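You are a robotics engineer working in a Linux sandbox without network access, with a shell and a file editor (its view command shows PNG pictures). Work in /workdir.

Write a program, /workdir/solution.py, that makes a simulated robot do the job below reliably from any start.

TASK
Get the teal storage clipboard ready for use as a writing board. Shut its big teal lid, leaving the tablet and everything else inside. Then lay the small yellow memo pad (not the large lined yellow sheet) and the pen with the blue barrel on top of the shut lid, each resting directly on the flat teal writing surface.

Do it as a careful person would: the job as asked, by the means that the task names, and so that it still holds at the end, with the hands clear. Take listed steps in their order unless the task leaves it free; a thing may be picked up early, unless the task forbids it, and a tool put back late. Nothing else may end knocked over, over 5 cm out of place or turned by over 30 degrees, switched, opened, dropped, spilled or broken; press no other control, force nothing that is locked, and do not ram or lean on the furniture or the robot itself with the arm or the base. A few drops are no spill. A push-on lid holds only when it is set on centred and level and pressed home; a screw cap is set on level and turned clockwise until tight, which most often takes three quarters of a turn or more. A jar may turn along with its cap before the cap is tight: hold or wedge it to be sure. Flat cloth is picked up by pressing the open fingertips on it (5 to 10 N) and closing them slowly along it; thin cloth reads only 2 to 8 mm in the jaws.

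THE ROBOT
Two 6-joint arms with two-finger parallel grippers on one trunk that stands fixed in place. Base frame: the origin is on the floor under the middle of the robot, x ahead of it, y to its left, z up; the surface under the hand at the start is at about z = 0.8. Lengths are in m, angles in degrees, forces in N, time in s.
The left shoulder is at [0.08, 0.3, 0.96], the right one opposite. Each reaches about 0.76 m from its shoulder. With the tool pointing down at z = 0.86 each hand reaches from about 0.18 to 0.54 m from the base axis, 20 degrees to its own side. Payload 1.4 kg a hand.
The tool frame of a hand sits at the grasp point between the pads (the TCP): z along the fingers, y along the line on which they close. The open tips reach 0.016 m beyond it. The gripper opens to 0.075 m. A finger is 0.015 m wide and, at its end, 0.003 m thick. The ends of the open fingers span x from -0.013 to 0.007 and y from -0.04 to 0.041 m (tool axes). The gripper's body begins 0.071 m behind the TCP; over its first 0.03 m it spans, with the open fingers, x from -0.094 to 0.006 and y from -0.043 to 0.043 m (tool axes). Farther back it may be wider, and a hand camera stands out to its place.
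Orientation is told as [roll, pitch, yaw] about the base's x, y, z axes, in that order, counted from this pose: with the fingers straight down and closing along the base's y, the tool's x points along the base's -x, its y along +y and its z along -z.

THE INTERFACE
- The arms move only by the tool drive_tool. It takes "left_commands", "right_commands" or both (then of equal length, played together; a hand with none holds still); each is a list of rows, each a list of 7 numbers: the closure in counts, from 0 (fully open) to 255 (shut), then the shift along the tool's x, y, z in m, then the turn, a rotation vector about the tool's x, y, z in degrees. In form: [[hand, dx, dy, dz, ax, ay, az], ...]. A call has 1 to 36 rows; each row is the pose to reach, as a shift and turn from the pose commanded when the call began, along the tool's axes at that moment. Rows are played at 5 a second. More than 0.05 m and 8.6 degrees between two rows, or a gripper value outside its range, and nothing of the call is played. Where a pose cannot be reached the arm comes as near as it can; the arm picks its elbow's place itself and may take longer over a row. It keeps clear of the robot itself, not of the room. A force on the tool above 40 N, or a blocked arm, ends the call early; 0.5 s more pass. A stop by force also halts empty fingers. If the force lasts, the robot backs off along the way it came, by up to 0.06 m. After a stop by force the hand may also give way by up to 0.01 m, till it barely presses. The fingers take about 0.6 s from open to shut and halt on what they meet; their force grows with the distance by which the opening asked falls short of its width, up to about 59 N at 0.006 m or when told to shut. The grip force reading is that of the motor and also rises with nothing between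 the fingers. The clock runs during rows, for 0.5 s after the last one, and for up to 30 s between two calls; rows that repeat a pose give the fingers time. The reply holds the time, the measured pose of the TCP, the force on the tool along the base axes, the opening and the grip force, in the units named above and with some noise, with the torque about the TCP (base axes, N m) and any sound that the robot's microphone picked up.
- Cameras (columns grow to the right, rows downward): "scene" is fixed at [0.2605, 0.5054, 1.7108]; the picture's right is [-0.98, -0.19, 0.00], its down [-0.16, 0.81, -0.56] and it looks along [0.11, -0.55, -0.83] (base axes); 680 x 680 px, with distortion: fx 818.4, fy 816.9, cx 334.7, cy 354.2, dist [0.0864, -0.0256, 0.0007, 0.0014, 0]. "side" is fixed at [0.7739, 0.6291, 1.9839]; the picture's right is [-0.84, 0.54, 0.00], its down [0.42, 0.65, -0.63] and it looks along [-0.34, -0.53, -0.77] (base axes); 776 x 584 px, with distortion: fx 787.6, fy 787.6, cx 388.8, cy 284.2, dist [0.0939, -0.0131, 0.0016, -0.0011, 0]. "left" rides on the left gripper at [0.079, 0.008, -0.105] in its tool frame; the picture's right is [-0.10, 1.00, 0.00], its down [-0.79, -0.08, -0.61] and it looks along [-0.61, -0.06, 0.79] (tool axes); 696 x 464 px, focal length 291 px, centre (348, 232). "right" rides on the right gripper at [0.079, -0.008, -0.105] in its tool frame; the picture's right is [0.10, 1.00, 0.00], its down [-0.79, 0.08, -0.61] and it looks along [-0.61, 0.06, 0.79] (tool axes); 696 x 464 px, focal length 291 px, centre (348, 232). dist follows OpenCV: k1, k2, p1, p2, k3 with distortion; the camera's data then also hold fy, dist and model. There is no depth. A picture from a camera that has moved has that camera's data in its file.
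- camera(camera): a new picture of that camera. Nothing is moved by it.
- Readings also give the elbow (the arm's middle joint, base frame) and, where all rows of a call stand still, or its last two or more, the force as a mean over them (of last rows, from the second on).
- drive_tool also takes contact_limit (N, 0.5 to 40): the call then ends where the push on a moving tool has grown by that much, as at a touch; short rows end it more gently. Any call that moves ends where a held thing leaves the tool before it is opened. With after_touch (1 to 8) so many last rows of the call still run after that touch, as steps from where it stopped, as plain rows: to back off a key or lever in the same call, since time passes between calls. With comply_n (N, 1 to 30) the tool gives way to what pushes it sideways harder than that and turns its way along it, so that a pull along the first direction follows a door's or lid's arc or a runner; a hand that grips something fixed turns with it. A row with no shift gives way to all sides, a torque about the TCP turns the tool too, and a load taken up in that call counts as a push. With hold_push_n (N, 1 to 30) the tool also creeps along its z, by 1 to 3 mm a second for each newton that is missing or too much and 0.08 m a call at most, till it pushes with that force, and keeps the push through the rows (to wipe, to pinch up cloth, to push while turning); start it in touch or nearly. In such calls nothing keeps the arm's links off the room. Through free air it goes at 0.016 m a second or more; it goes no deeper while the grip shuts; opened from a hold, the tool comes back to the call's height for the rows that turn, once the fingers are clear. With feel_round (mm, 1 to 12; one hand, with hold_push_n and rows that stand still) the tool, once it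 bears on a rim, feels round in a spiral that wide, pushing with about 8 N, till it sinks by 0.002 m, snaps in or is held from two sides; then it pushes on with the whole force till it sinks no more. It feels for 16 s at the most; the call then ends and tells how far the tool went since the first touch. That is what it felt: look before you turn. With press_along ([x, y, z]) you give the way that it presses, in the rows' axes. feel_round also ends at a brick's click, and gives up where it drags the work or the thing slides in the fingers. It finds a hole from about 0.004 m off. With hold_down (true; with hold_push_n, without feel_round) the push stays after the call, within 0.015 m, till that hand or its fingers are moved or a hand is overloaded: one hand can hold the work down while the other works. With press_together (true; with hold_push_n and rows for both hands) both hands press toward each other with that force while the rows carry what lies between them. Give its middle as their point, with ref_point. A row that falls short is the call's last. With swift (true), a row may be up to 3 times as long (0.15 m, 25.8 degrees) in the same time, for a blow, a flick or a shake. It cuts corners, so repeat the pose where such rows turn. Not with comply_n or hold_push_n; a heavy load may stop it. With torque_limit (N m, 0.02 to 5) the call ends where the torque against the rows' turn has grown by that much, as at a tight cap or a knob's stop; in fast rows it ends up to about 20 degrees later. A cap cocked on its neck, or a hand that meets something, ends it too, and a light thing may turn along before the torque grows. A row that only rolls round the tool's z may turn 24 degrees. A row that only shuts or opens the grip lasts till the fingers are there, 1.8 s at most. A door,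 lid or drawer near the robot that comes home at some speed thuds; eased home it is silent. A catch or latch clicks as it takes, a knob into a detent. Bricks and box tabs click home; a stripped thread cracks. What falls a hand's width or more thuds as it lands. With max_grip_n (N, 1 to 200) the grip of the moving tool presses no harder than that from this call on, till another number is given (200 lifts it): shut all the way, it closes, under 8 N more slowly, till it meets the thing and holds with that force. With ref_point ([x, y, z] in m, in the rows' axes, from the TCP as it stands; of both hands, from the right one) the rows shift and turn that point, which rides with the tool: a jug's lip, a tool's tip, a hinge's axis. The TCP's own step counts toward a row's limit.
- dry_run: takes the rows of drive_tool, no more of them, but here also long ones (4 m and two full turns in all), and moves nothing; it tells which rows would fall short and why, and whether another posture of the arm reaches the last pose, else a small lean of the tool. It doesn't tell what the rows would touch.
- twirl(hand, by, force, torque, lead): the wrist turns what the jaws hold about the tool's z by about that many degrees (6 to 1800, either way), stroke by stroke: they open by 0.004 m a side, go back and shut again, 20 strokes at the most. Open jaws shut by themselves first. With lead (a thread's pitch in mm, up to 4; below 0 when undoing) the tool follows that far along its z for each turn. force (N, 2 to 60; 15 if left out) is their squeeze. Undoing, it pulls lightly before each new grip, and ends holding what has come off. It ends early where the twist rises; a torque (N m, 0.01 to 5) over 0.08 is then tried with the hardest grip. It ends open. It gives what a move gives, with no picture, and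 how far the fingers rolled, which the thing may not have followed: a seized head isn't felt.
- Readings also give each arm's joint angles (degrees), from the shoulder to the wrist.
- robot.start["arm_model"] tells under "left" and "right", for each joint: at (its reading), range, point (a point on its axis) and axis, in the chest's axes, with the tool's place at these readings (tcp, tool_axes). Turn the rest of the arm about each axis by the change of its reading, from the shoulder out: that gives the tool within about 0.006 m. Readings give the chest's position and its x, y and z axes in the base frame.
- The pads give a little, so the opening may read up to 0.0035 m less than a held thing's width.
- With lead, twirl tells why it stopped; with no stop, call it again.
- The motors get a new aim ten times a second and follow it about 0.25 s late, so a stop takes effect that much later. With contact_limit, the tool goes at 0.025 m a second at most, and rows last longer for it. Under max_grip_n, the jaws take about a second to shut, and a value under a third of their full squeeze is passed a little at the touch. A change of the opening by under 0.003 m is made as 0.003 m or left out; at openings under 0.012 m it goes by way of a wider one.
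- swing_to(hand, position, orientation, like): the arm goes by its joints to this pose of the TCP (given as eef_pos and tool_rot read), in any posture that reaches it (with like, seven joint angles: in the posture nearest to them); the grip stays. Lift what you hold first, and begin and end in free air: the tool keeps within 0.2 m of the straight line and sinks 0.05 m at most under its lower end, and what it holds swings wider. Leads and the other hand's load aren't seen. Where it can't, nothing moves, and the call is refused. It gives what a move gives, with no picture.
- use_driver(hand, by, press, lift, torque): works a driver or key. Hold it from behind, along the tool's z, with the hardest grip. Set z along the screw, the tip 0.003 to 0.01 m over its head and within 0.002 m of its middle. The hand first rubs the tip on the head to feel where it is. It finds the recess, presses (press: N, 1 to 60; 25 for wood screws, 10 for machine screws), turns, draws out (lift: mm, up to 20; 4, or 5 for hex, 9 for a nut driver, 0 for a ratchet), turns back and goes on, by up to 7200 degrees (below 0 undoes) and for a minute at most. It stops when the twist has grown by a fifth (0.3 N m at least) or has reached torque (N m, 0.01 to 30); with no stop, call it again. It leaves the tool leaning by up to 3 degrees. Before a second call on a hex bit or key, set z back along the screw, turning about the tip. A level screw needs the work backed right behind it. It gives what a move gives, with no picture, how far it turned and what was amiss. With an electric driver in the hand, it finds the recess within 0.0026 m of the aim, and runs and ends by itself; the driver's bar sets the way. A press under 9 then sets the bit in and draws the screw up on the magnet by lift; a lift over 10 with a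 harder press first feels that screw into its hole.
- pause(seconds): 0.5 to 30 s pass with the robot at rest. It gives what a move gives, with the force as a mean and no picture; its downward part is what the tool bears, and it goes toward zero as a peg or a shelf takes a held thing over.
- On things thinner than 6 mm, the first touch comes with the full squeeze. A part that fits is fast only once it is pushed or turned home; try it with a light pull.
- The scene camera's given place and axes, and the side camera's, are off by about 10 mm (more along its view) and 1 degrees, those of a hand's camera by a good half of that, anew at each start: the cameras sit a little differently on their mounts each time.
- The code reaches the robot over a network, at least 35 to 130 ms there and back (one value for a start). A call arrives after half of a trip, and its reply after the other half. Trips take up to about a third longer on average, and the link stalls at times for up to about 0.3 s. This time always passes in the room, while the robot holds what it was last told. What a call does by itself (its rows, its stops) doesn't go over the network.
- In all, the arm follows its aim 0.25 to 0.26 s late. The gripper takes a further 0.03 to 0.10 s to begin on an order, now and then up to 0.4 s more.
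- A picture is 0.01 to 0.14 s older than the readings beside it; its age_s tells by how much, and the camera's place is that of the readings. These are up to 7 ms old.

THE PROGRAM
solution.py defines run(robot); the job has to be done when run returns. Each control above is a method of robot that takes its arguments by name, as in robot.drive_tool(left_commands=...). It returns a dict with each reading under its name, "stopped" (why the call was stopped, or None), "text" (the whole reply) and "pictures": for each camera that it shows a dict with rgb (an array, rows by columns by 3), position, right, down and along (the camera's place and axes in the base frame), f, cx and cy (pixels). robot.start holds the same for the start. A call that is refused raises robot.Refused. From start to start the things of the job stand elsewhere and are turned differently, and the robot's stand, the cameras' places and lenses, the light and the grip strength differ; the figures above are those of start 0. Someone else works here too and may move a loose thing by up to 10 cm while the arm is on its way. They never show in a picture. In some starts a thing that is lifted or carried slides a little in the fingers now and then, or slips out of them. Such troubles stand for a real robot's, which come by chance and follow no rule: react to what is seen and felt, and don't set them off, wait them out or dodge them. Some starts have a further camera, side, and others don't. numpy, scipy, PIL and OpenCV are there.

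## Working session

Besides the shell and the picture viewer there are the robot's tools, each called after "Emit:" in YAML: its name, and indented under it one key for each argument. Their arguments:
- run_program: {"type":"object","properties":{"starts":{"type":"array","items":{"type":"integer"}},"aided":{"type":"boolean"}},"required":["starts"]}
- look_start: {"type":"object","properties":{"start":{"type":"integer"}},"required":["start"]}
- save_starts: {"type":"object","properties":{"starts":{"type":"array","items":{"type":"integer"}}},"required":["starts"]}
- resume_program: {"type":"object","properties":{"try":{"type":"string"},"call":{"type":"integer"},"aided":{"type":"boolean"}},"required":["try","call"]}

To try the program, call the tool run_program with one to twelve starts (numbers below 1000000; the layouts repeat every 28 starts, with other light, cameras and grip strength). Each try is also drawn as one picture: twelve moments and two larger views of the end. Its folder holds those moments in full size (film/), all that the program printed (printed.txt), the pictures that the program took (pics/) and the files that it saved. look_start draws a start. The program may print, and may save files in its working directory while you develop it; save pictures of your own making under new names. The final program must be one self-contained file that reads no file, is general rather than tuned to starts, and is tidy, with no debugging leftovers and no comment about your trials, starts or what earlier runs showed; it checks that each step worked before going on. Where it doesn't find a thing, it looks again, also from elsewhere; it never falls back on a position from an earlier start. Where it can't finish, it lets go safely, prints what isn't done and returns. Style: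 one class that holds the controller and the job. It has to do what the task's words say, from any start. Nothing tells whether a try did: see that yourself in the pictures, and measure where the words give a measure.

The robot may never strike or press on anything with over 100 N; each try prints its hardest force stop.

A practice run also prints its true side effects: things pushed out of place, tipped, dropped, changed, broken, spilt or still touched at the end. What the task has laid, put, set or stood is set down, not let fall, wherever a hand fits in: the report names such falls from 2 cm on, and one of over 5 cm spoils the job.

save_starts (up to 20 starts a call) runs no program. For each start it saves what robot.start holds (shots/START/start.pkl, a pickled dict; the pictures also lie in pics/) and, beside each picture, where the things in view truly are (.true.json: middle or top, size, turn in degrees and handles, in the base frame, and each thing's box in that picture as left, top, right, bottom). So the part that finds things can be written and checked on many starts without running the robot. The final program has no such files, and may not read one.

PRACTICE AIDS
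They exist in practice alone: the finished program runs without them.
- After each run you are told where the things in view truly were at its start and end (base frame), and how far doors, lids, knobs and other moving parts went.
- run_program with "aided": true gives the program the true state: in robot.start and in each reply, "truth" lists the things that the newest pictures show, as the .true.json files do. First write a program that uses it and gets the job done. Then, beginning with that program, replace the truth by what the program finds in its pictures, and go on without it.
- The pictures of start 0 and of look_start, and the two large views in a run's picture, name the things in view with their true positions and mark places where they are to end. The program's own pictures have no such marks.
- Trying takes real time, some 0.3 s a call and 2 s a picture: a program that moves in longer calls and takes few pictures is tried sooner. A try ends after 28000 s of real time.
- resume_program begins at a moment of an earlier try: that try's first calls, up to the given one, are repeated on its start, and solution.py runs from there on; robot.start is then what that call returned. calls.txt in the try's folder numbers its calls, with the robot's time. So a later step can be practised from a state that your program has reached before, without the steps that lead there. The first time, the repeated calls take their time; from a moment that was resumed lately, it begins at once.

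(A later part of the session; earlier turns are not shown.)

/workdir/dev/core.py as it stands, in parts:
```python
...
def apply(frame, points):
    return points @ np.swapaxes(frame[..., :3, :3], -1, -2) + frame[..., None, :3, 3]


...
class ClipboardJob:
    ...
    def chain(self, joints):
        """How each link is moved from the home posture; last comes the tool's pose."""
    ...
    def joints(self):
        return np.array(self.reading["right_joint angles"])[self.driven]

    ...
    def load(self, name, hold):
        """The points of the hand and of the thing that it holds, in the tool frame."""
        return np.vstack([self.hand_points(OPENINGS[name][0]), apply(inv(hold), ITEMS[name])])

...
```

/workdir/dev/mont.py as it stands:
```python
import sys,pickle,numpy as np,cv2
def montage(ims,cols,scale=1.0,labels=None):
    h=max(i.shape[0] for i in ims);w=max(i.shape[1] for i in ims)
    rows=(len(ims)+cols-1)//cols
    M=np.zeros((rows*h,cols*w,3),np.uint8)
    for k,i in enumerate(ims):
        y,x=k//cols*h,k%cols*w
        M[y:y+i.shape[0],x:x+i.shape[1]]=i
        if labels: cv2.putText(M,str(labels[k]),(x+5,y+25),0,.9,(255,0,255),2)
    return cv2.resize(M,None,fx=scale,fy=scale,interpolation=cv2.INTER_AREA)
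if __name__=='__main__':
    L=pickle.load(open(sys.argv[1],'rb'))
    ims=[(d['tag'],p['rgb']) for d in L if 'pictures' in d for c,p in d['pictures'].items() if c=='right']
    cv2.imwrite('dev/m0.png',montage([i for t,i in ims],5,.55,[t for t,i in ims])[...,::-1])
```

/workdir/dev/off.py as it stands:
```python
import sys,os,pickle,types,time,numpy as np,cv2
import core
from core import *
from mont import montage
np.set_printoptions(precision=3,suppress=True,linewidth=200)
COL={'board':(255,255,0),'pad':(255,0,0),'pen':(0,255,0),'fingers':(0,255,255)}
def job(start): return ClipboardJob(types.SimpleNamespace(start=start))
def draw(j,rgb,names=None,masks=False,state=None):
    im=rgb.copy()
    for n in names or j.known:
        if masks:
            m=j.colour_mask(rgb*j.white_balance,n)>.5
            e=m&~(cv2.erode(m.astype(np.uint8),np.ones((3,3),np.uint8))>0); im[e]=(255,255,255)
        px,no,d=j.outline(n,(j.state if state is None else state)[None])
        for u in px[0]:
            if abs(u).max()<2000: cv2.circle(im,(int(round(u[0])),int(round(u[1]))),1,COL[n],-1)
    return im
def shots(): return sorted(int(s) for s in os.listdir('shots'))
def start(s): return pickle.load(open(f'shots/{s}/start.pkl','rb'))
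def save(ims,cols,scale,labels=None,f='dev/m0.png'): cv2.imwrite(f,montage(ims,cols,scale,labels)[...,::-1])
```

```bash
cd /workdir && cat dev/zoom.py; grep " look" runs/017_start116/out.txt | cut -c1-200 | sed -n 14,40p | grep pen; python3 dev/zoom.py pen 017_start116 '[34,68,71,76,79]'
```

```text
from off import *
ims=[];lab=[]
name=sys.argv[1]
for run,want in zip(sys.argv[2::2],sys.argv[3::2]):
    L=pickle.load(open(f'runs/{run}/log.pkl','rb'));j=job(L[0][2]);want=eval(want)
    for i,(n,kw,rep,x) in enumerate(L):
        if x and i in want:
            j.state,j.known,j.reading,seen=x;rgb=rep['pictures']['right']['rgb']
            px=j.outline(name,j.state[None])[0][0];c=px.mean(0);r=max(np.ptp(px,axis=0).max()*.9,30);s=200/r
            M=np.array([[s,0,200-s*c[0]],[0,s,200-s*c[1]]]);im=cv2.warpAffine(rgb,M,(400,400),flags=cv2.INTER_CUBIC)
            m=cv2.warpAffine(j.colour_mask(rgb*j.white_balance,name),M,(400,400))>.5
            im[m&~(cv2.erode(m.astype(np.uint8),np.ones((3,3),np.uint8))>0)]=(255,255,255)
            for u in px: cv2.circle(im,tuple(int(v) for v in M@np.r_[u,1]),1,(255,0,0),-1)
            ims.append(im);lab.append(str(i))
save(ims,min(len(ims),4),1,lab)
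  #68 look pen [0.619, -0.259, 0.806, -4.1, 5.7, -46.7] | pe 1.00/0.70
    #71 look pen [0.631, -0.269, 0.805, 0.0, 0.0, -51.0] | pa 1.00/0.54 pe 1.00/0.98
  #76 look pen [0.624, -0.261, 0.805, 0.0, -0.0, -49.9] | pa 0.55/0.55 pe 1.00/0.79
    #79 look pen [0.641, -0.276, 0.805, 0.0, 0.0, -51.6] | pe 1.00/0.98
  #84 look pen [0.624, -0.261, 0.805, 0.0, -0.0, -50.0] | pe 1.00/0.84
    #87 look pen [0.642, -0.277, 0.805, 0.0, 0.0, -51.6] | pe 1.00/0.99
  #92 look pen [0.624, -0.259, 0.805, 0.0, -0.0, -49.9] | pe 1.00/0.81
    #95 look pen [0.641, -0.276, 0.805, 0.0, 0.0, -51.7] | pe 1.00/0.99
  #100 look pen [0.625, -0.26, 0.805, 0.0, -0.0, -49.8] | pe 1.00/0.85
    #103 look pen [0.641, -0.277, 0.805, 0.0, 0.0, -51.6] | pe 1.00/0.99
  #108 look pen [0.623, -0.258, 0.805, 0.0, -0.0, -49.8] | pe 1.00/0.77
    #111 look pen [0.642, -0.276, 0.805, 0.0, -0.0, -51.7] | pe 1.00/0.99
  #116 look pen [0.624, -0.259, 0.805, 0.0, -0.0, -49.6] | pe 1.00/0.84
    #119 look pen [0.643, -0.277, 0.805, 0.0, 0.0, -51.7] | pe 1.00/0.99
  #124 look pen [0.623, -0.258, 0.805, 0.0, -0.0, -50.0] | pe 1.00/0.80
    #127 look pen [0.642, -0.276, 0.805, 0.0, -0.0, -51.6] | pe 1.00/0.98
  #132 look pen [0.624, -0.258, 0.805, 0.0, -0.0, -49.9] | pe 1.00/0.85
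```

View /workdir/dev/m0.png

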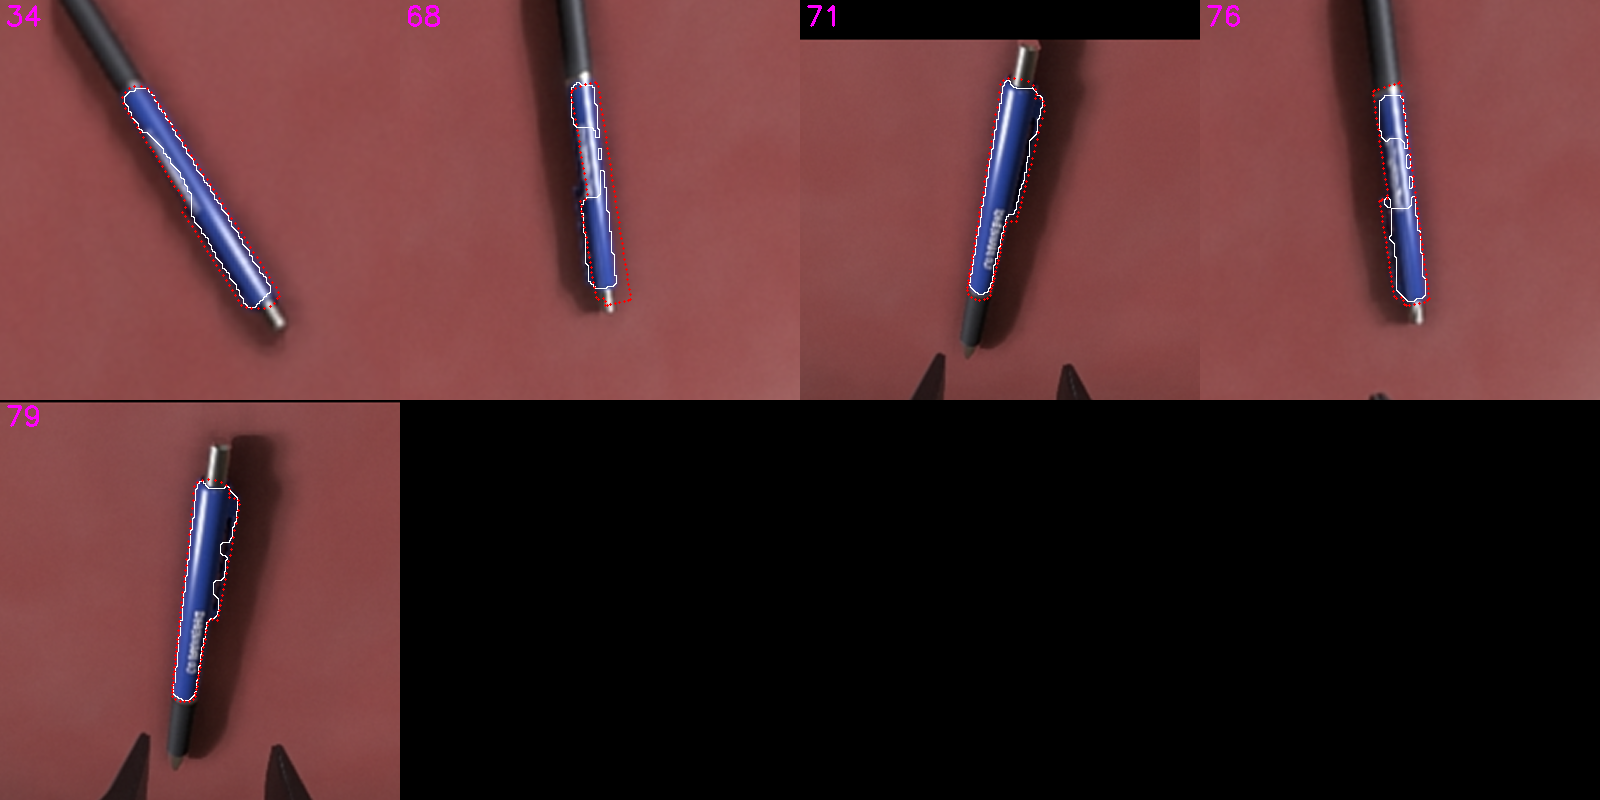

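```bash
cd /workdir && cat dev/st.py; python3 dev/st.py 017_start116 96 | cut -c1-220; grep -n "" runs/017_start116/out.txt | cut -c1-210 | sed -n '135,142p'
```

```text
from off import *
L=pickle.load(open(f'runs/{sys.argv[1]}/log.pkl','rb'))
for i,(n,kw,rep,x) in enumerate(L[:int(sys.argv[2])]):
    if x: print(i,np.array(x[2]['right_joint angles']).round().astype(int),x[0][:6].round(1),(x[0][12:18]*1e3).round().astype(int),x[0][18:21].round(1))
0 [ 0 27  0 93 60 90  0] [-0.  0. -0. -0. -0. -0.] [ 0  0  0 -2  1  4] [-0. -0.  0.]
4 [11  3  0 67 67 41 72] [-0.   0.1  1.2  3.6 -0.1  3.4] [ 0  0  0 -2  1  4] [-0.  -0.1  0. ]
6 [ 26   3   0  58  72  74 -70] [-0.   0.2  1.5  2.7  0.4  4.3] [ 0  0 -1 -1  0  4] [-0.3 -0.1 -0. ]
8 [46  5  0 80 41 82 56] [-0.   0.1  1.6  3.2 -0.5  3.7] [ 0  0 -1 -1  0  4] [-0.5 -0.3 -0. ]
12 [ 12 -10   0 147  -9  50  41] [-0.   0.2  0.9  3.6 -0.6  3.8] [ 0  0  0 -1  0  4] [-0.4 -0.3 -0. ]
14 [  3 -17   0  95  62  62 -61] [-0.1  0.3  0.2  4.5 -1.1  3.9] [ 0  0  0 -1  0  4] [-0.7 -0.4 -0.1]
30 [  3 -18   0  95  63  63 -62] [-0.1  0.3  0.1  4.7 -1.2  3.9] [ 0  0  0 -1  0  4] [-0.7 -0.5 -0.1]
34 [ 47   2   0 102  67 116 -47] [-0.1 -0.1 -0.8  5.5 -1.1  4.6] [ 0  0 -2 -1  0  5] [-0.7 -0.4 -0.1]
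37 [ 34   4   0 123  48  91 -71] [-0.1 -0.1  0.2  4.7 -0.9  4.6] [ 0  0 -1 -1  0  5] [-0.7 -0.4 -0.1]
39 [ 34   7   0 127  41  91 -72] [-0.1 -0.1  0.2  4.7 -0.9  4.6] [ 0  0 -1 -1  0  5] [-0.7 -0.4 -0.1]
42 [  3 -18   0  95  62  63 -64] [-0.1 -0.1  0.2  4.6 -0.9  4.6] [ 0  0 -1 -1  0  5] [-0.7 -0.5 -0.1]
44 [ 15  11   0 101  65  71  13] [-0.1 -0.1  0.2  4.6 -0.8  4.8] [ 0  0 -1 -1 -1  5] [-0.8 -0.4 -0.1]
47 [ 20  12   0 113  50  90 -83] [-0.1 -0.2  0.3  4.6 -0.7  4.9] [ 0  0 -1 -1 -1  5] [-0.8 -0.4 -0.1]
49 [ 20  15   0 117  43  90 -83] [-0.1 -0.2  0.6  4.4 -0.7  4.9] [ 0  0 -1 -1  0  5] [-0.8 -0.4 -0.1]
66 [  2 -18   0  95  63  62 -64] [-0.1 -0.1  0.4  4.4 -0.7  4.9] [ 0  0 -1 -1  0  5] [-0.8 -0.4 -0.1]
68 [ 15  24   0  73  48  95 -97] [-0.1 -0.   0.1  4.6 -0.6  4.9] [ 0  0  0 -1 -1  5] [-0.8 -0.4 -0.1]
71 [  7  52   0  51  52 106  47] [-0.1 -0.2  0.2  4.6 -0.6  5. ] [ 0  0  0 -1 -1  5] [-0.8 -0.4 -0.1]
74 [  2 -17   0  94  63  62 -64] [-0.1 -0.1  0.1  4.6 -0.6  5. ] [ 0  0  0 -1 -1  5] [-0.8 -0.4 -0.1]
76 [ 13  29   0  69  48  94 -98] [-0.1 -0.2  0.1  4.6 -0.6  5. ] [ 0  0  0 -1 -1  5] [-0.8 -0.4 -0.1]
79 [  5  60   0  36  62 103  49] [-0.1 -0.3  0.2  4.6 -0.6  5. ] [ 0  0  0 -1 -1  5] [-0.8 -0.4 -0.1]
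82 [  2 -18   0  95  62  62 -63] [-0.1 -0.3  0.1  4.6 -0.6  5. ] [ 0  0  0 -1 -1  5] [-0.8 -0.4 -0.1]
84 [ 12  32   0  64  50  94 -98] [-0.  -0.3  0.1  4.6 -0.6  5. ] [ 0  0  0 -1 -1  5] [-0.8 -0.4 -0.1]
87 [  5  61   0  35  63 103  49] [-0.  -0.4  0.1  4.6 -0.6  5.1] [ 0  0  0 -1 -1  5] [-0.8 -0.4 -0.1]
90 [  2 -17   0  94  63  62 -63] [-0.  -0.3  0.1  4.6 -0.6  5.1] [ 0  0  0 -1 -1  5] [-0.8 -0.3 -0.1]
92 [ 12  32   0  64  50  94 -98] [-0.1 -0.4  0.1  4.6 -0.6  5.1] [ 0  0  1 -1 -1  5] [-0.8 -0.3 -0.1]
95 [  6  60   0  37  62 103  49] [-0.  -0.4  0.1  4.6 -0.6  5.1] [ 0  0  1 -1 -1  5] [-0.8 -0.3 -0.1]
135:    #77 d 23 <[ 0.622 -0.257  0.882] [  7. -20. -52.]> low 0.8637 F [-14.4, -1.0, -2.6] gap 0.033  
136:    #78 d 3 <[ 0.622 -0.256  0.882] [  7. -20. -52.]> low 0.8637 F [-2.9, -0.4, 2.0] gap 0.033  
137:    #79 look pen [0.641, -0.276, 0.805, 0.0, 0.0, -51.6] | pe 1.00/0.98
138:  -> pick False 0.2s
139:  #80 d 3 <[ 0.622 -0.257  0.902] [  7. -20. -52.]> low 0.8839 F [-5.6, -1.1, -0.3] gap 0.033  
140:-> handle None 1.0s
141:find (board)
142:  #81 d 19 <[ 0.363 -0.247  1.113] [-23. -40.  78.]> low 1.0869 F [-0.9, 1.4, -2.4] gap 0.0747  
```

```bash
cd /workdir && grep -n "" runs/017_start123/out.txt | cut -c1-190 | sed -n '/handle (pen)/,$p' | head -80
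```

```text
95:handle (pen)
96:  plan (pen)
97:  -> plan (<[ 0.629 -0.27   0.817] [-14. -29.  77.]>, 0.0340, <[ 0.45  -0.031  0.845] [-14. -29. 137.]>) 0.7s
98:  pick (pen, <[ 0.629 -0.27   0.817] [-14. -29.  77.]>, 0.0340)
99:    #61 d 8 <[ 0.629 -0.266  0.877] [-14. -29.  77.]> low 0.8575 F [8.6, 0.1, 0.8] gap 0.0359  
100:    #62 d 3 <[ 0.628 -0.268  0.876] [-14. -29.  77.]> low 0.8572 F [-1.9, 0.9, 0.3] gap 0.0329  
101:    #63 look board [0.419, -0.004, 0.8, 0.2, -0.1, -0.8, -0.1] pen [0.631, -0.263, 0.805, -0.0, -0.1, -110.1] | bo 0.24/0.92 pa 0.21/0.18 pe 1.00/0.90
102:    #64 d 4 <[ 0.625 -0.266  0.838] [-13. -29.  77.]> low 0.8191 F [9.4, -0.5, -0.2] gap 0.0329  
103:    #65 look pen [0.631, -0.263, 0.805, -0.0, -0.1, -110.2] | pa 0.31/0.14 pe 1.00/0.61
104:    lower (<[ 0.627 -0.268  0.817] [-14. -29.  77.]>, 0.0090, 0.0069)
105:      #66 d 4 <[ 0.626 -0.266  0.829] [-13. -29.  76.]> low 0.8098 F [4.1, 0.0, -0.7] gap 0.0329  
106:      #67 d 4 <[ 0.628 -0.267  0.826] [-15. -30.  77.]> low 0.8064 F [5.4, -0.5, 3.0] gap 0.0329  
107:      #68 d 2 <[ 0.628 -0.266  0.826] [-15. -30.  77.]> low 0.8062 F [7.6, -0.1, 3.7] gap 0.0329  
108:      #69 d 3 <[ 0.628 -0.267  0.826] [-15. -30.  77.]> low 0.8066 F [-2.4, 0.4, 0.5] gap 0.0329  
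109:    -> lower 0.0090 0.0s
110:    #70 d 3 <[ 0.633 -0.269  0.835] [-16. -30.  78.]> low 0.8197 F [-1.3, 0.2, 1.8] gap 0.0  
111:    #71 d 3 <[ 0.632 -0.269  0.835] [-16. -30.  78.]> low 0.8153 F [-2.1, 0.6, 1.1] gap 0.034  
112:  -> pick False 0.7s
113:  #72 d 7 <[ 0.635 -0.27   0.902] [-17. -30.  78.]> low 0.8820 F [-6.0, -0.3, -0.5] gap 0.034  
114:-> handle None 1.4s
115:find (board)
116:  #73 d 14 <[ 0.347 -0.278  1.117] [-24. -39.  76.]> low 1.0898 F [2.7, -0.2, 3.4] gap 0.0751  
117:  #74 look board [0.419, -0.004, 0.8, 0.3, -0.1, -0.8, -0.1] pad [0.346, -0.04, 0.832, 0.0, 0.1, 93.9] | bo 0.56/0.97 pa 1.00/0.97
118:-> find {'board', 'pad'} 0.8s
119:find (pen)
120:  #75 d 14 <[ 0.633 -0.214  0.941] [-30.   5. 104.]> low 0.9076 F [-13.1, -3.5, -2.1] gap 0.0751  
121:  #76 look pen [0.641, -0.266, 0.805, 0.0, -0.0, -109.1] | pe 1.00/0.92
122:-> find {'pen'} 0.8s
123:handle (pen)
124:  plan (pen)
125:  -> plan (<[ 0.636 -0.268  0.818] [-19. -19.  77.]>, 0.0340, <[ 0.429 -0.009  0.846] [-19. -19. 137.]>) 0.7s
126:  pick (pen, <[ 0.636 -0.268  0.818] [-19. -19.  77.]>, 0.0340)
127:    #77 d 7 <[ 0.635 -0.268  0.874] [-18. -19.  77.]> low 0.8531 F [-9.7, 0.1, -0.9] gap 0.0344  
128:    #78 d 3 <[ 0.636 -0.267  0.876] [-19. -19.  77.]> low 0.8542 F [-3.5, -0.5, -0.6] gap 0.0344  
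129:    #79 look pen [0.639, -0.264, 0.805, 180.0, -0.0, -109.9] | pe 0.94/0.84
130:    #80 d 4 <[ 0.632 -0.265  0.838] [-18. -19.  76.]> low 0.8168 F [9.5, -0.6, 0.3] gap 0.0344  
131:    #81 look pen [0.639, -0.264, 0.805, 360.0, -0.1, -110.0] | pe 1.00/0.71
132:    lower (<[ 0.635 -0.267  0.817] [-19. -19.  76.]>, 0.0090, 0.0094)
133:      #82 d 3 <[ 0.634 -0.267  0.831] [-19. -19.  77.]> low 0.8095 F [6.8, 0.2, -0.7] gap 0.0344  
134:      #83 d 4 <[ 0.638 -0.267  0.83 ] [-21. -19.  77.]> low 0.8085 F [-0.2, 0.3, 0.7] gap 0.0344  
135:      #84 d 2 <[ 0.639 -0.267  0.829] [-21. -19.  77.]> low 0.8077 F [-4.2, -0.3, 1.3] gap 0.0344  
136:      #85 d 3 <[ 0.638 -0.267  0.832] [-20. -19.  77.]> low 0.8102 F [-6.3, -0.1, -0.3] gap 0.0344  
137:    -> lower 0.0120 0.0s
138:    #86 d 3 <[ 0.638 -0.267  0.831] [-20. -19.  77.]> low 0.8136 F [-6.9, -0.5, -0.5] gap 0.0089  
139:  -> pick True 0.7s
140:  carry (pen, <[ 0.003 -0.     0.026] [ -20.  -19. -173.]>, <[ 0.427 -0.007  0.82 ] [-179.    0.  131.]>)
141:    #87 d 5 <[ 0.636 -0.267  0.868] [-20. -19.  77.]> low 0.8501 F [1.5, 0.0, -1.0] gap 0.0089  
142:    #88 d 2 <[ 0.639 -0.267  0.883] [-21. -19.  77.]> low 0.8652 F [8.4, -0.3, 1.9] gap 0.0089  
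143:    #89 d 28 <[ 0.432 -0.01   0.87 ] [-20. -19. 137.]> low 0.8529 F [4.0, 1.5, -1.3] gap 0.0089  
144:    #90 d 2 <[ 0.428 -0.009  0.873] [-20. -19. 138.]> low 0.8557 F [0.0, 0.0, -0.6] gap 0.0089  
145:  -> carry None 0.1s
146:  set_down (pen, <[ 0.003 -0.     0.026] [ -20.  -19. -173.]>)
147:    lower (<[ 0.428 -0.009  0.86 ] [-20. -19. 138.]>, 0.0210)
148:      #91 d 2 <[ 0.427 -0.01   0.872] [-20. -19. 138.]> low 0.8550 F [3.6, 2.3, -0.1] gap 0.0089  
149:      #92 d 4 <[ 0.428 -0.008  0.868] [-21. -19. 138.]> low 0.8504 F [1.2, -0.3, 1.1] gap 0.0089  
150:      #93 d 2 <[ 0.428 -0.009  0.865] [-21. -19. 138.]> low 0.8476 F [-1.2, -0.5, 1.6] gap 0.0089  
151:      #94 d 2 <[ 0.428 -0.009  0.861] [-21. -19. 138.]> low 0.8438 F [0.2, -1.2, 2.2] gap 0.0089  
152:      #95 d 2 <[ 0.428 -0.009  0.857] [-21. -19. 138.]> low 0.8397 F [-0.2, -0.7, 1.6] gap 0.0089  
153:      #96 d 2 <[ 0.427 -0.009  0.853] [-21. -19. 138.]> low 0.8355 F [-1.2, -1.1, 1.5] gap 0.0089  
154:      #97 d 2 <[ 0.428 -0.009  0.852] [-21. -19. 138.]> low 0.8347 F [2.3, 1.1, 3.4] gap 0.0089  
155:      #98 d 4 <[ 0.426 -0.01   0.853] [-20. -19. 138.]> low 0.8358 F [-3.0, -1.9, -1.1] gap 0.0089  
156:    -> lower -0.0075 0.1s
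157:    #99 d 3 <[ 0.428 -0.009  0.854] [-21. -19. 138.]> low 0.8324 F [-1.4, -1.0, -0.1] gap 0.034  
158:  -> set_down None 0.1s
159:  #100 d 6 <[ 0.429 -0.01   0.905] [-20. -19. 138.]> low 0.8835 F [-0.8, -0.1, -2.4] gap 0.034  
160:-> handle None 1.6s
161:find (board)
162:  #101 d 13 <[ 0.347 -0.279  1.112] [-23. -39.  75.]> low 1.0850 F [0.4, 0.8, -0.1] gap 0.0747  
163:  #102 look board [0.419, -0.004, 0.801, 0.3, -0.2, -0.8, -0.1] pad [0.346, -0.039, 0.832, 0.1, -0.2, -86.1] pen [0.429, -0.007, 0.833, 180.0, -0.0, -53.2] | bo 0.55/0.97 pa 1.00/0.97 pe
164:-> find {'pen', 'board', 'pad'} 0.9s
165:#103 d 13 <[ 0.392 -0.301  0.985] [ 0.  0. -0.]> low 0.9693 F [-5.7, -0.4, -2.8] gap 0.0747  
166:state [-0.113  -0.3523  0.0299 -4.0602  0.552  -1.598   0.      0.      0.      0.      0.      0.      0.0001 -0.0002  0.0005 -0.004   0.0017 -0.0025 -0.1952 -0.3226 -0.0685]
```

```bash
cd /workdir && cat > dev/t13.py <<'EOF'
from off import *
for run,ids in (('017_start116',(41,45,52,67,70,75,78,86)),('017_start123',(62,64,67,68,69,70,78,80,83,84,86,97))):
    L=pickle.load(open(f'runs/{run}/log.pkl','rb'));j=job(L[0][2]);print(run,j.limits.T)
    for i in ids:
        r=L[i][2];j.reading=r;T=j.chain(j.joints())[-1]
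        *links,t=j.chain(j.joints());w=np.array(r['right_ft_force']);m=np.array(r['right_ft_torque'])
        tau=[ (l[:3,:3]@a)@(m+np.cross(t[:3,3]-apply(l,p[None])[0],w)) for l,a,p in zip(links,j.axes,j.pivots)]
        print(i,j.joints(),((T[:3,3]-r['right_eef_pos'])*1e3).round(1),np.round(tau,2))
EOF
python3 dev/t13.py; cat dev/truepose.py | head -50
```

```text
017_start116 [[-148.  -88.    2.  -88.    2. -118.]
 [ 173.  118.  175.   88.  178.  118.]]
41 [  2.6 -18.   95.3  62.3  62.7 -63.6] [0.3 0.2 0.1] [ 0.21  0.29  0.15 -0.07 -0.03 -0.01]
45 [ 19.9  12.  113.4  49.6  90.3 -83.1] [-0.1 -0.5 -0.1] [-0.24 -0.23 -0.47 -0.18  0.16 -0.03]
52 [ 19.8  19.9 120.2  35.3  90.8 -83.9] [-0.   0.5  0. ] [ 0.08 -0.98 -0.37  0.34 -0.06  0.06]
67 [ 15.1  24.3  73.3  48.2  94.6 -97.1] [-0.1  0.4 -0. ] [-0.15 -0.22  0.08  0.21  0.06  0.01]
70 [  6.9  52.1  51.   52.4 106.4  46.9] [-0.1  0.6 -0.3] [-0.07  1.    2.22  2.04 -0.02 -0.31]
75 [ 13.4  29.1  68.7  47.6  94.5 -97.6] [-0.1 -0.4 -0.5] [-0.93  1.1   1.97  1.4   0.21  0.26]
78 [  5.4  59.9  36.1  62.4 103.2  48.9] [ 0.   0.2 -0.2] [-0.06 -0.88 -0.03  0.57  0.01 -0.11]
86 [  5.4  60.6  34.8  63.3 103.   49. ] [0.  0.3 0.3] [ 0.09  0.77  1.55  1.68 -0.05 -0.26]
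017_start123 [[-148.  -88.    2.  -88.    2. -118.]
 [ 173.  118.  175.   88.  178.  118.]]
62 [ -0.1  67.7  26.1  68.9  65.2 -67.6] [-0.1 -0.3  0.1] [ 0.58 -0.05  0.21  0.37 -0.2   0.06]
64 [  0.1  64.8  40.1  58.4  65.2 -67.2] [-0.1 -0.   0.1] [-0.55 -1.04 -2.14 -2.14  0.18 -0.41]
67 [  0.   63.3  46.4  51.7  65.2 -66.6] [-0.2  0.1 -0.1] [-0.42 -2.34 -2.27 -1.38  0.03 -0.25]
68 [  0.   63.1  46.9  51.2  65.1 -66.6] [-0.1  0.3 -0. ] [-0.21 -3.07 -3.11 -1.97 -0.   -0.42]
69 [ -0.1  63.1  46.8  51.3  65.1 -66.5] [-0.  -0.4 -0.1] [ 0.28  0.1   0.5   0.56 -0.04  0.11]
70 [ -0.2  62.5  46.2  51.3  65.4 -66.8] [ 0.1 -0.7  0.4] [ 0.15 -0.82 -0.24  0.18 -0.07  0.03]
78 [  3.5  66.5  28.6  65.5  77.6 -66.6] [-0.3  0.  -0.4] [-0.18  0.64  0.87  0.85  0.04  0.14]
80 [  3.8  64.2  41.6  55.3  77.7 -65.6] [-0.1  0.3 -0.2] [-0.61 -1.36 -2.37 -2.21  0.17 -0.43]
83 [  3.7  63.1  46.4  49.3  78.2 -65.7] [-0.1  0.  -0.1] [ 0.18 -0.29 -0.11  0.06 -0.04  0.02]
84 [  3.7  63.1  46.6  49.   78.2 -65.6] [ 0.1 -0.   0.1] [ 0.03 -0.08  0.73  0.95  0.01  0.09]
86 [  3.7  63.4  45.5  50.2  78.2 -65.5] [0.2 0.1 0.1] [-0.08  1.23  1.93  1.64  0.04  0.27]
97 [ 34.   34.9  91.2  41.3  66.9 -95.6] [ 0.2 -0.5  0.2] [-0.3  -1.73 -1.77 -0.73  0.06 -0.08]
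import pickle,cv2,numpy as np,sys
sys.path.insert(0,'dev')
from kin import *
from scipy.ndimage import map_coordinates
np.set_printoptions(precision=1,suppress=True,linewidth=200)
def proj(P,C,o,p):
    c=(P-o)@C.T; return p['f']*c[:,:2]/np.maximum(c[:,2:],1e-3)+[p['cx'],p['cy']]
def rect(t):
    a=np.radians(t['yaw']);u=np.array([np.cos(a),np.sin(a),0]);v=np.array([-u[1],u[0],0]);c=np.array(t['centre']);c[2]=t['foot_top_z'][1]
    return np.array([c+u*i*t['size'][0]/2+v*j*t['size'][1]/2 for i,j in[(1,1),(-1,1),(-1,-1),(1,-1)]])
def fit(p,polys):
    im=cv2.GaussianBlur(p['rgb'].astype(np.float32),(0,0),.7); r,g,b=im.transpose(2,0,1)
    red=((r-g)>.2*r)&((r-b)>.12*r)
    yel=(np.minimum(r,g)-b)>.2*g
    yy=np.minimum(g-b,200*(g-b)/(g+10))
    white=(~red)&(~yel)&(g>110)
    C0=np.array([p['right'],p['down'],p['along']]);C0=Rot.from_matrix(C0).as_matrix();o0=np.array(p['position']);x=np.zeros(6)
    for W in(30,15,6,4):
        C=C0@rv(x[:3]).T;o=o0+x[3:];obs=[]
        for kind,Q in polys:
            for i in range(4):
                a,e=Q[i],Q[(i+1)%4];n=int(np.linalg.norm(e-a)/.003)
                P=a+(e-a)*np.linspace(.06,.94,n)[:,None];out=np.cross(e-a,[0,0,1]);out/=np.linalg.norm(out)
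                if kind=='pad' and i!=2 and (o-a)@out>0: P=P-[0,0,.009]
                P=P+[0,0,1e-7*(kind=='pad')]
                U=proj(P,C,o,p);T=proj(P+(e-a)*.01,C,o,p)-U;N=np.c_[T[:,1],-T[:,0]];N/=np.linalg.norm(N,axis=1)[:,None]
                N*=np.sign(((proj(P+out*.001,C,o,p)-U)*N).sum(1))[:,None]
                s=np.arange(-W-4,W+4.1,.5)
                for Pk,u,nn in zip(P,U,N):
                    if not(8<u[0]<688 and 8<u[1]<456): continue
                    xy=(u+s[:,None]*nn).T[::-1]
                    ins=map_coordinates((yel if kind=='pad' else white).astype(np.uint8),xy,order=0)>0
                    ou=map_coordinates(((red|white) if kind=='pad' else red).astype(np.uint8),xy,order=0)>0
                    pr=map_coordinates(yy if kind=='pad' else g,xy,order=1,mode='nearest')
                    d=np.zeros(len(s));d[1:-1]=pr[:-2]-pr[2:];ok=np.zeros(len(s),bool);ok[7:-7]=ins[:-14]&ou[14:]
                    if not ok.any():continue
                    k=np.argmax(d*ok)
                    if d[k]<8 or not ok[k]: continue
                    w=np.maximum(d[k-3:k+4],0);obs.append((Pk,u+nn*(s[k-3:k+4]@w/w.sum()),nn,kind=='pad'))
        if len(obs)<30: return None
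        P,U,N,K=map(np.array,zip(*obs))
        res=least_squares(lambda x:np.r_[((proj(P,C0@rv(x[:3]).T,o0+x[3:],p)-U)*N).sum(1),x[:3]/.1,x[3:]/.02],x,loss='soft_l1',f_scale=.7 if W<10 else 2)
        x=res.x
    cov=np.linalg.inv(res.jac.T@res.jac)
    fit.obs=(P,U,N,K)
    return C0@rv(x[:3]).T,o0+x[3:],np.sqrt(np.mean(res.fun**2)),len(obs),np.sqrt(np.diag(cov)),x
if __name__=='__main__':
  out={}
  for run in sys.argv[1:]:
    L=pickle.load(open(run+'/log.pkl','rb'));th={};print(run);out[run]=[]
```

```bash
cd /workdir && python3 - <<'EOF'
import json,glob
for s in (4,11):
    seen={}
    for f in glob.glob(f'shots/{s}/pics/*.true.json'):
        for x in json.load(open(f))['things']: seen[x['name'],round(x['centre'][0],2)]=(x['centre'],x.get('size'))
    print(s);[print('  ',k[0],v) for k,v in seen.items()]
EOF
cat dev/x_far.py; cat dev/build.sh
```

```text
class Exp(ClipboardJob):
    def truth(self):
        out = {}
        for cam in ("scene",):
            t = self.robot.camera(camera=cam).get("truth", [])
            for x in (t["things"] if isinstance(t, dict) else t):
                if x["name"] == "memo pad" and abs(x["centre"][2] - 0.807) > 0.0005 or x["name"] in ("blue ballpoint pen",):
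                    out[x["name"][-3:]] = (x["centre"], x["yaw"], x.get("tilt"))
        return out

    refuse = False

    def plan(self, name):
        refuse, self.refuse = self.refuse, False
        return None if refuse else super().plan(name)

    def lay_things(self):
        rng = np.random.default_rng(int(self.robot.start["pictures"]["right"]["rgb"].sum()) + SEED)
        for k in range(CYCLES):
            name = ("pad", "pen")[k % 2]
            self.find("board"); self.find(name)
            plan = self.plan(name)
            if plan and self.pick(name, *plan[:2]):
                hold = inv(self.grasp_frame(name)) @ self.tool()
                z = BOARD_HEIGHT + CARRY_ROOM + 0.005
                up = pose(*self.frame(name)[:2, 3], DESK + z + 0.02, yaw=values_of(self.frame(name))[5]) @ hold
                bx, by = self.frame("board")[:2, 3]
                for _ in range(300):
                    drop = pose(rng.uniform(0.5, 0.6), rng.uniform(-0.3, -0.22) + by, DESK + z, yaw=rng.choice((90, -90)) + rng.uniform(-20, 20))
                    if k >= 6: drop = pose(bx + rng.uniform(-0.07, 0.1), by + rng.uniform(-0.44, -0.37), DESK + z, yaw=rng.uniform(0, 360))
                    if self.solve(line(up, drop @ hold))[1].min() > 3 and self.solve(raised(drop @ hold, [-0.045]))[1].min() > 3: break
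                self.glide(up, raised(drop @ hold, 0.02), drop @ hold)
                self.set_down(name, hold)
                if k < 6:
                    self.rise(); self.find(name)
                    top = self.frame(name)[:3, 3] + (0, 0, 0.005); way = np.array([(0.71, 0.71, 0.67, 0.66, 0.64, 0.63)[k] - top[0], 0, 0])
                    goal = self.fingertip_pose([top, top + way])
                    if self.hover_shut(goal):
                        self.lower(goal, 0.013, 0.006)
                        self.glide(pose(*way) @ raised(self.tool(), -0.004), step=SLOW, lag=self.lag())
            self.rise()
            self.find("board")
            say("CYCLE", k, name, "dropped", self.truth()); n = len(self.robot.log)
            self.done -= set(ITEMS)
            super().lay_things()
            say("RESULT", sorted(self.done), len(self.robot.log) - n, "calls", self.truth())


SEED, CYCLES = 1, 8
JOB = Exp
cd /workdir; cat dev/core.py dev/tail.py $1 > solution.pyTraceback (most recent call last):
  File "<stdin>", line 5, in <module>
KeyError: 'centre'
```

```bash
cd /workdir && python3 - <<'EOF'
import json,glob
for s in (4,11):
    seen={}
    for f in glob.glob(f'shots/{s}/pics/*.true.json'):
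        for x in json.load(open(f))['things']:
            if 'centre' in x: seen[x['name'],round(x['centre'][0],2)]=(x['centre'],x.get('size'))
    print(s);[print('  ',k[0],v) for k,v in seen.items() if v[0][1]<0]
EOF
```

```text
4
   memo pad ([0.313, -0.009, 0.807], [0.096, 0.056, 0.009])
   blue ballpoint pen ([0.627, -0.264, 0.805], [0.13, 0.012, 0.01])
   visit form ([0.445, -0.442, 0.8], None)
   blue pen button ([0.583, -0.21, 0.805], None)
   tablet volume-down key ([0.507, -0.044, 0.812], None)
   tablet volume-up key ([0.529, -0.044, 0.812], None)
11
   memo pad ([0.319, -0.241, 0.804], [0.096, 0.056, 0.009])
   blue ballpoint pen ([0.631, -0.271, 0.805], [0.13, 0.012, 0.01])
   visit form ([0.445, -0.492, 0.8], None)
   tablet volume-down key ([0.507, -0.094, 0.812], None)
   memo pad ([0.313, -0.059, 0.807], [0.096, 0.056, 0.009])
   tablet power key ([0.567, -0.094, 0.812], None)
   blue pen button ([0.654, -0.205, 0.805], None)
   teal storage clipboard ([0.421, -0.002, 0.814], [0.245, 0.363, 0.028])
   tablet ([0.47, -0.002, 0.81], [0.184, 0.254, 0.014])
   touch stylus ([0.251, -0.021, 0.807], [0.124, 0.01, 0.008])
   black ballpoint pen ([0.27, -0.011, 0.808], [0.13, 0.012, 0.01])
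```

```bash
cd /workdir && python3 -c "
import cv2,numpy as np,glob
a=[cv2.resize(cv2.imread(glob.glob(f'shots/{s}/pics/*scene.png')[0]),(500,500)) for s in (4,11)]
cv2.imwrite('dev/m0.png',np.hstack(a))"
```

```text
(no output)
```

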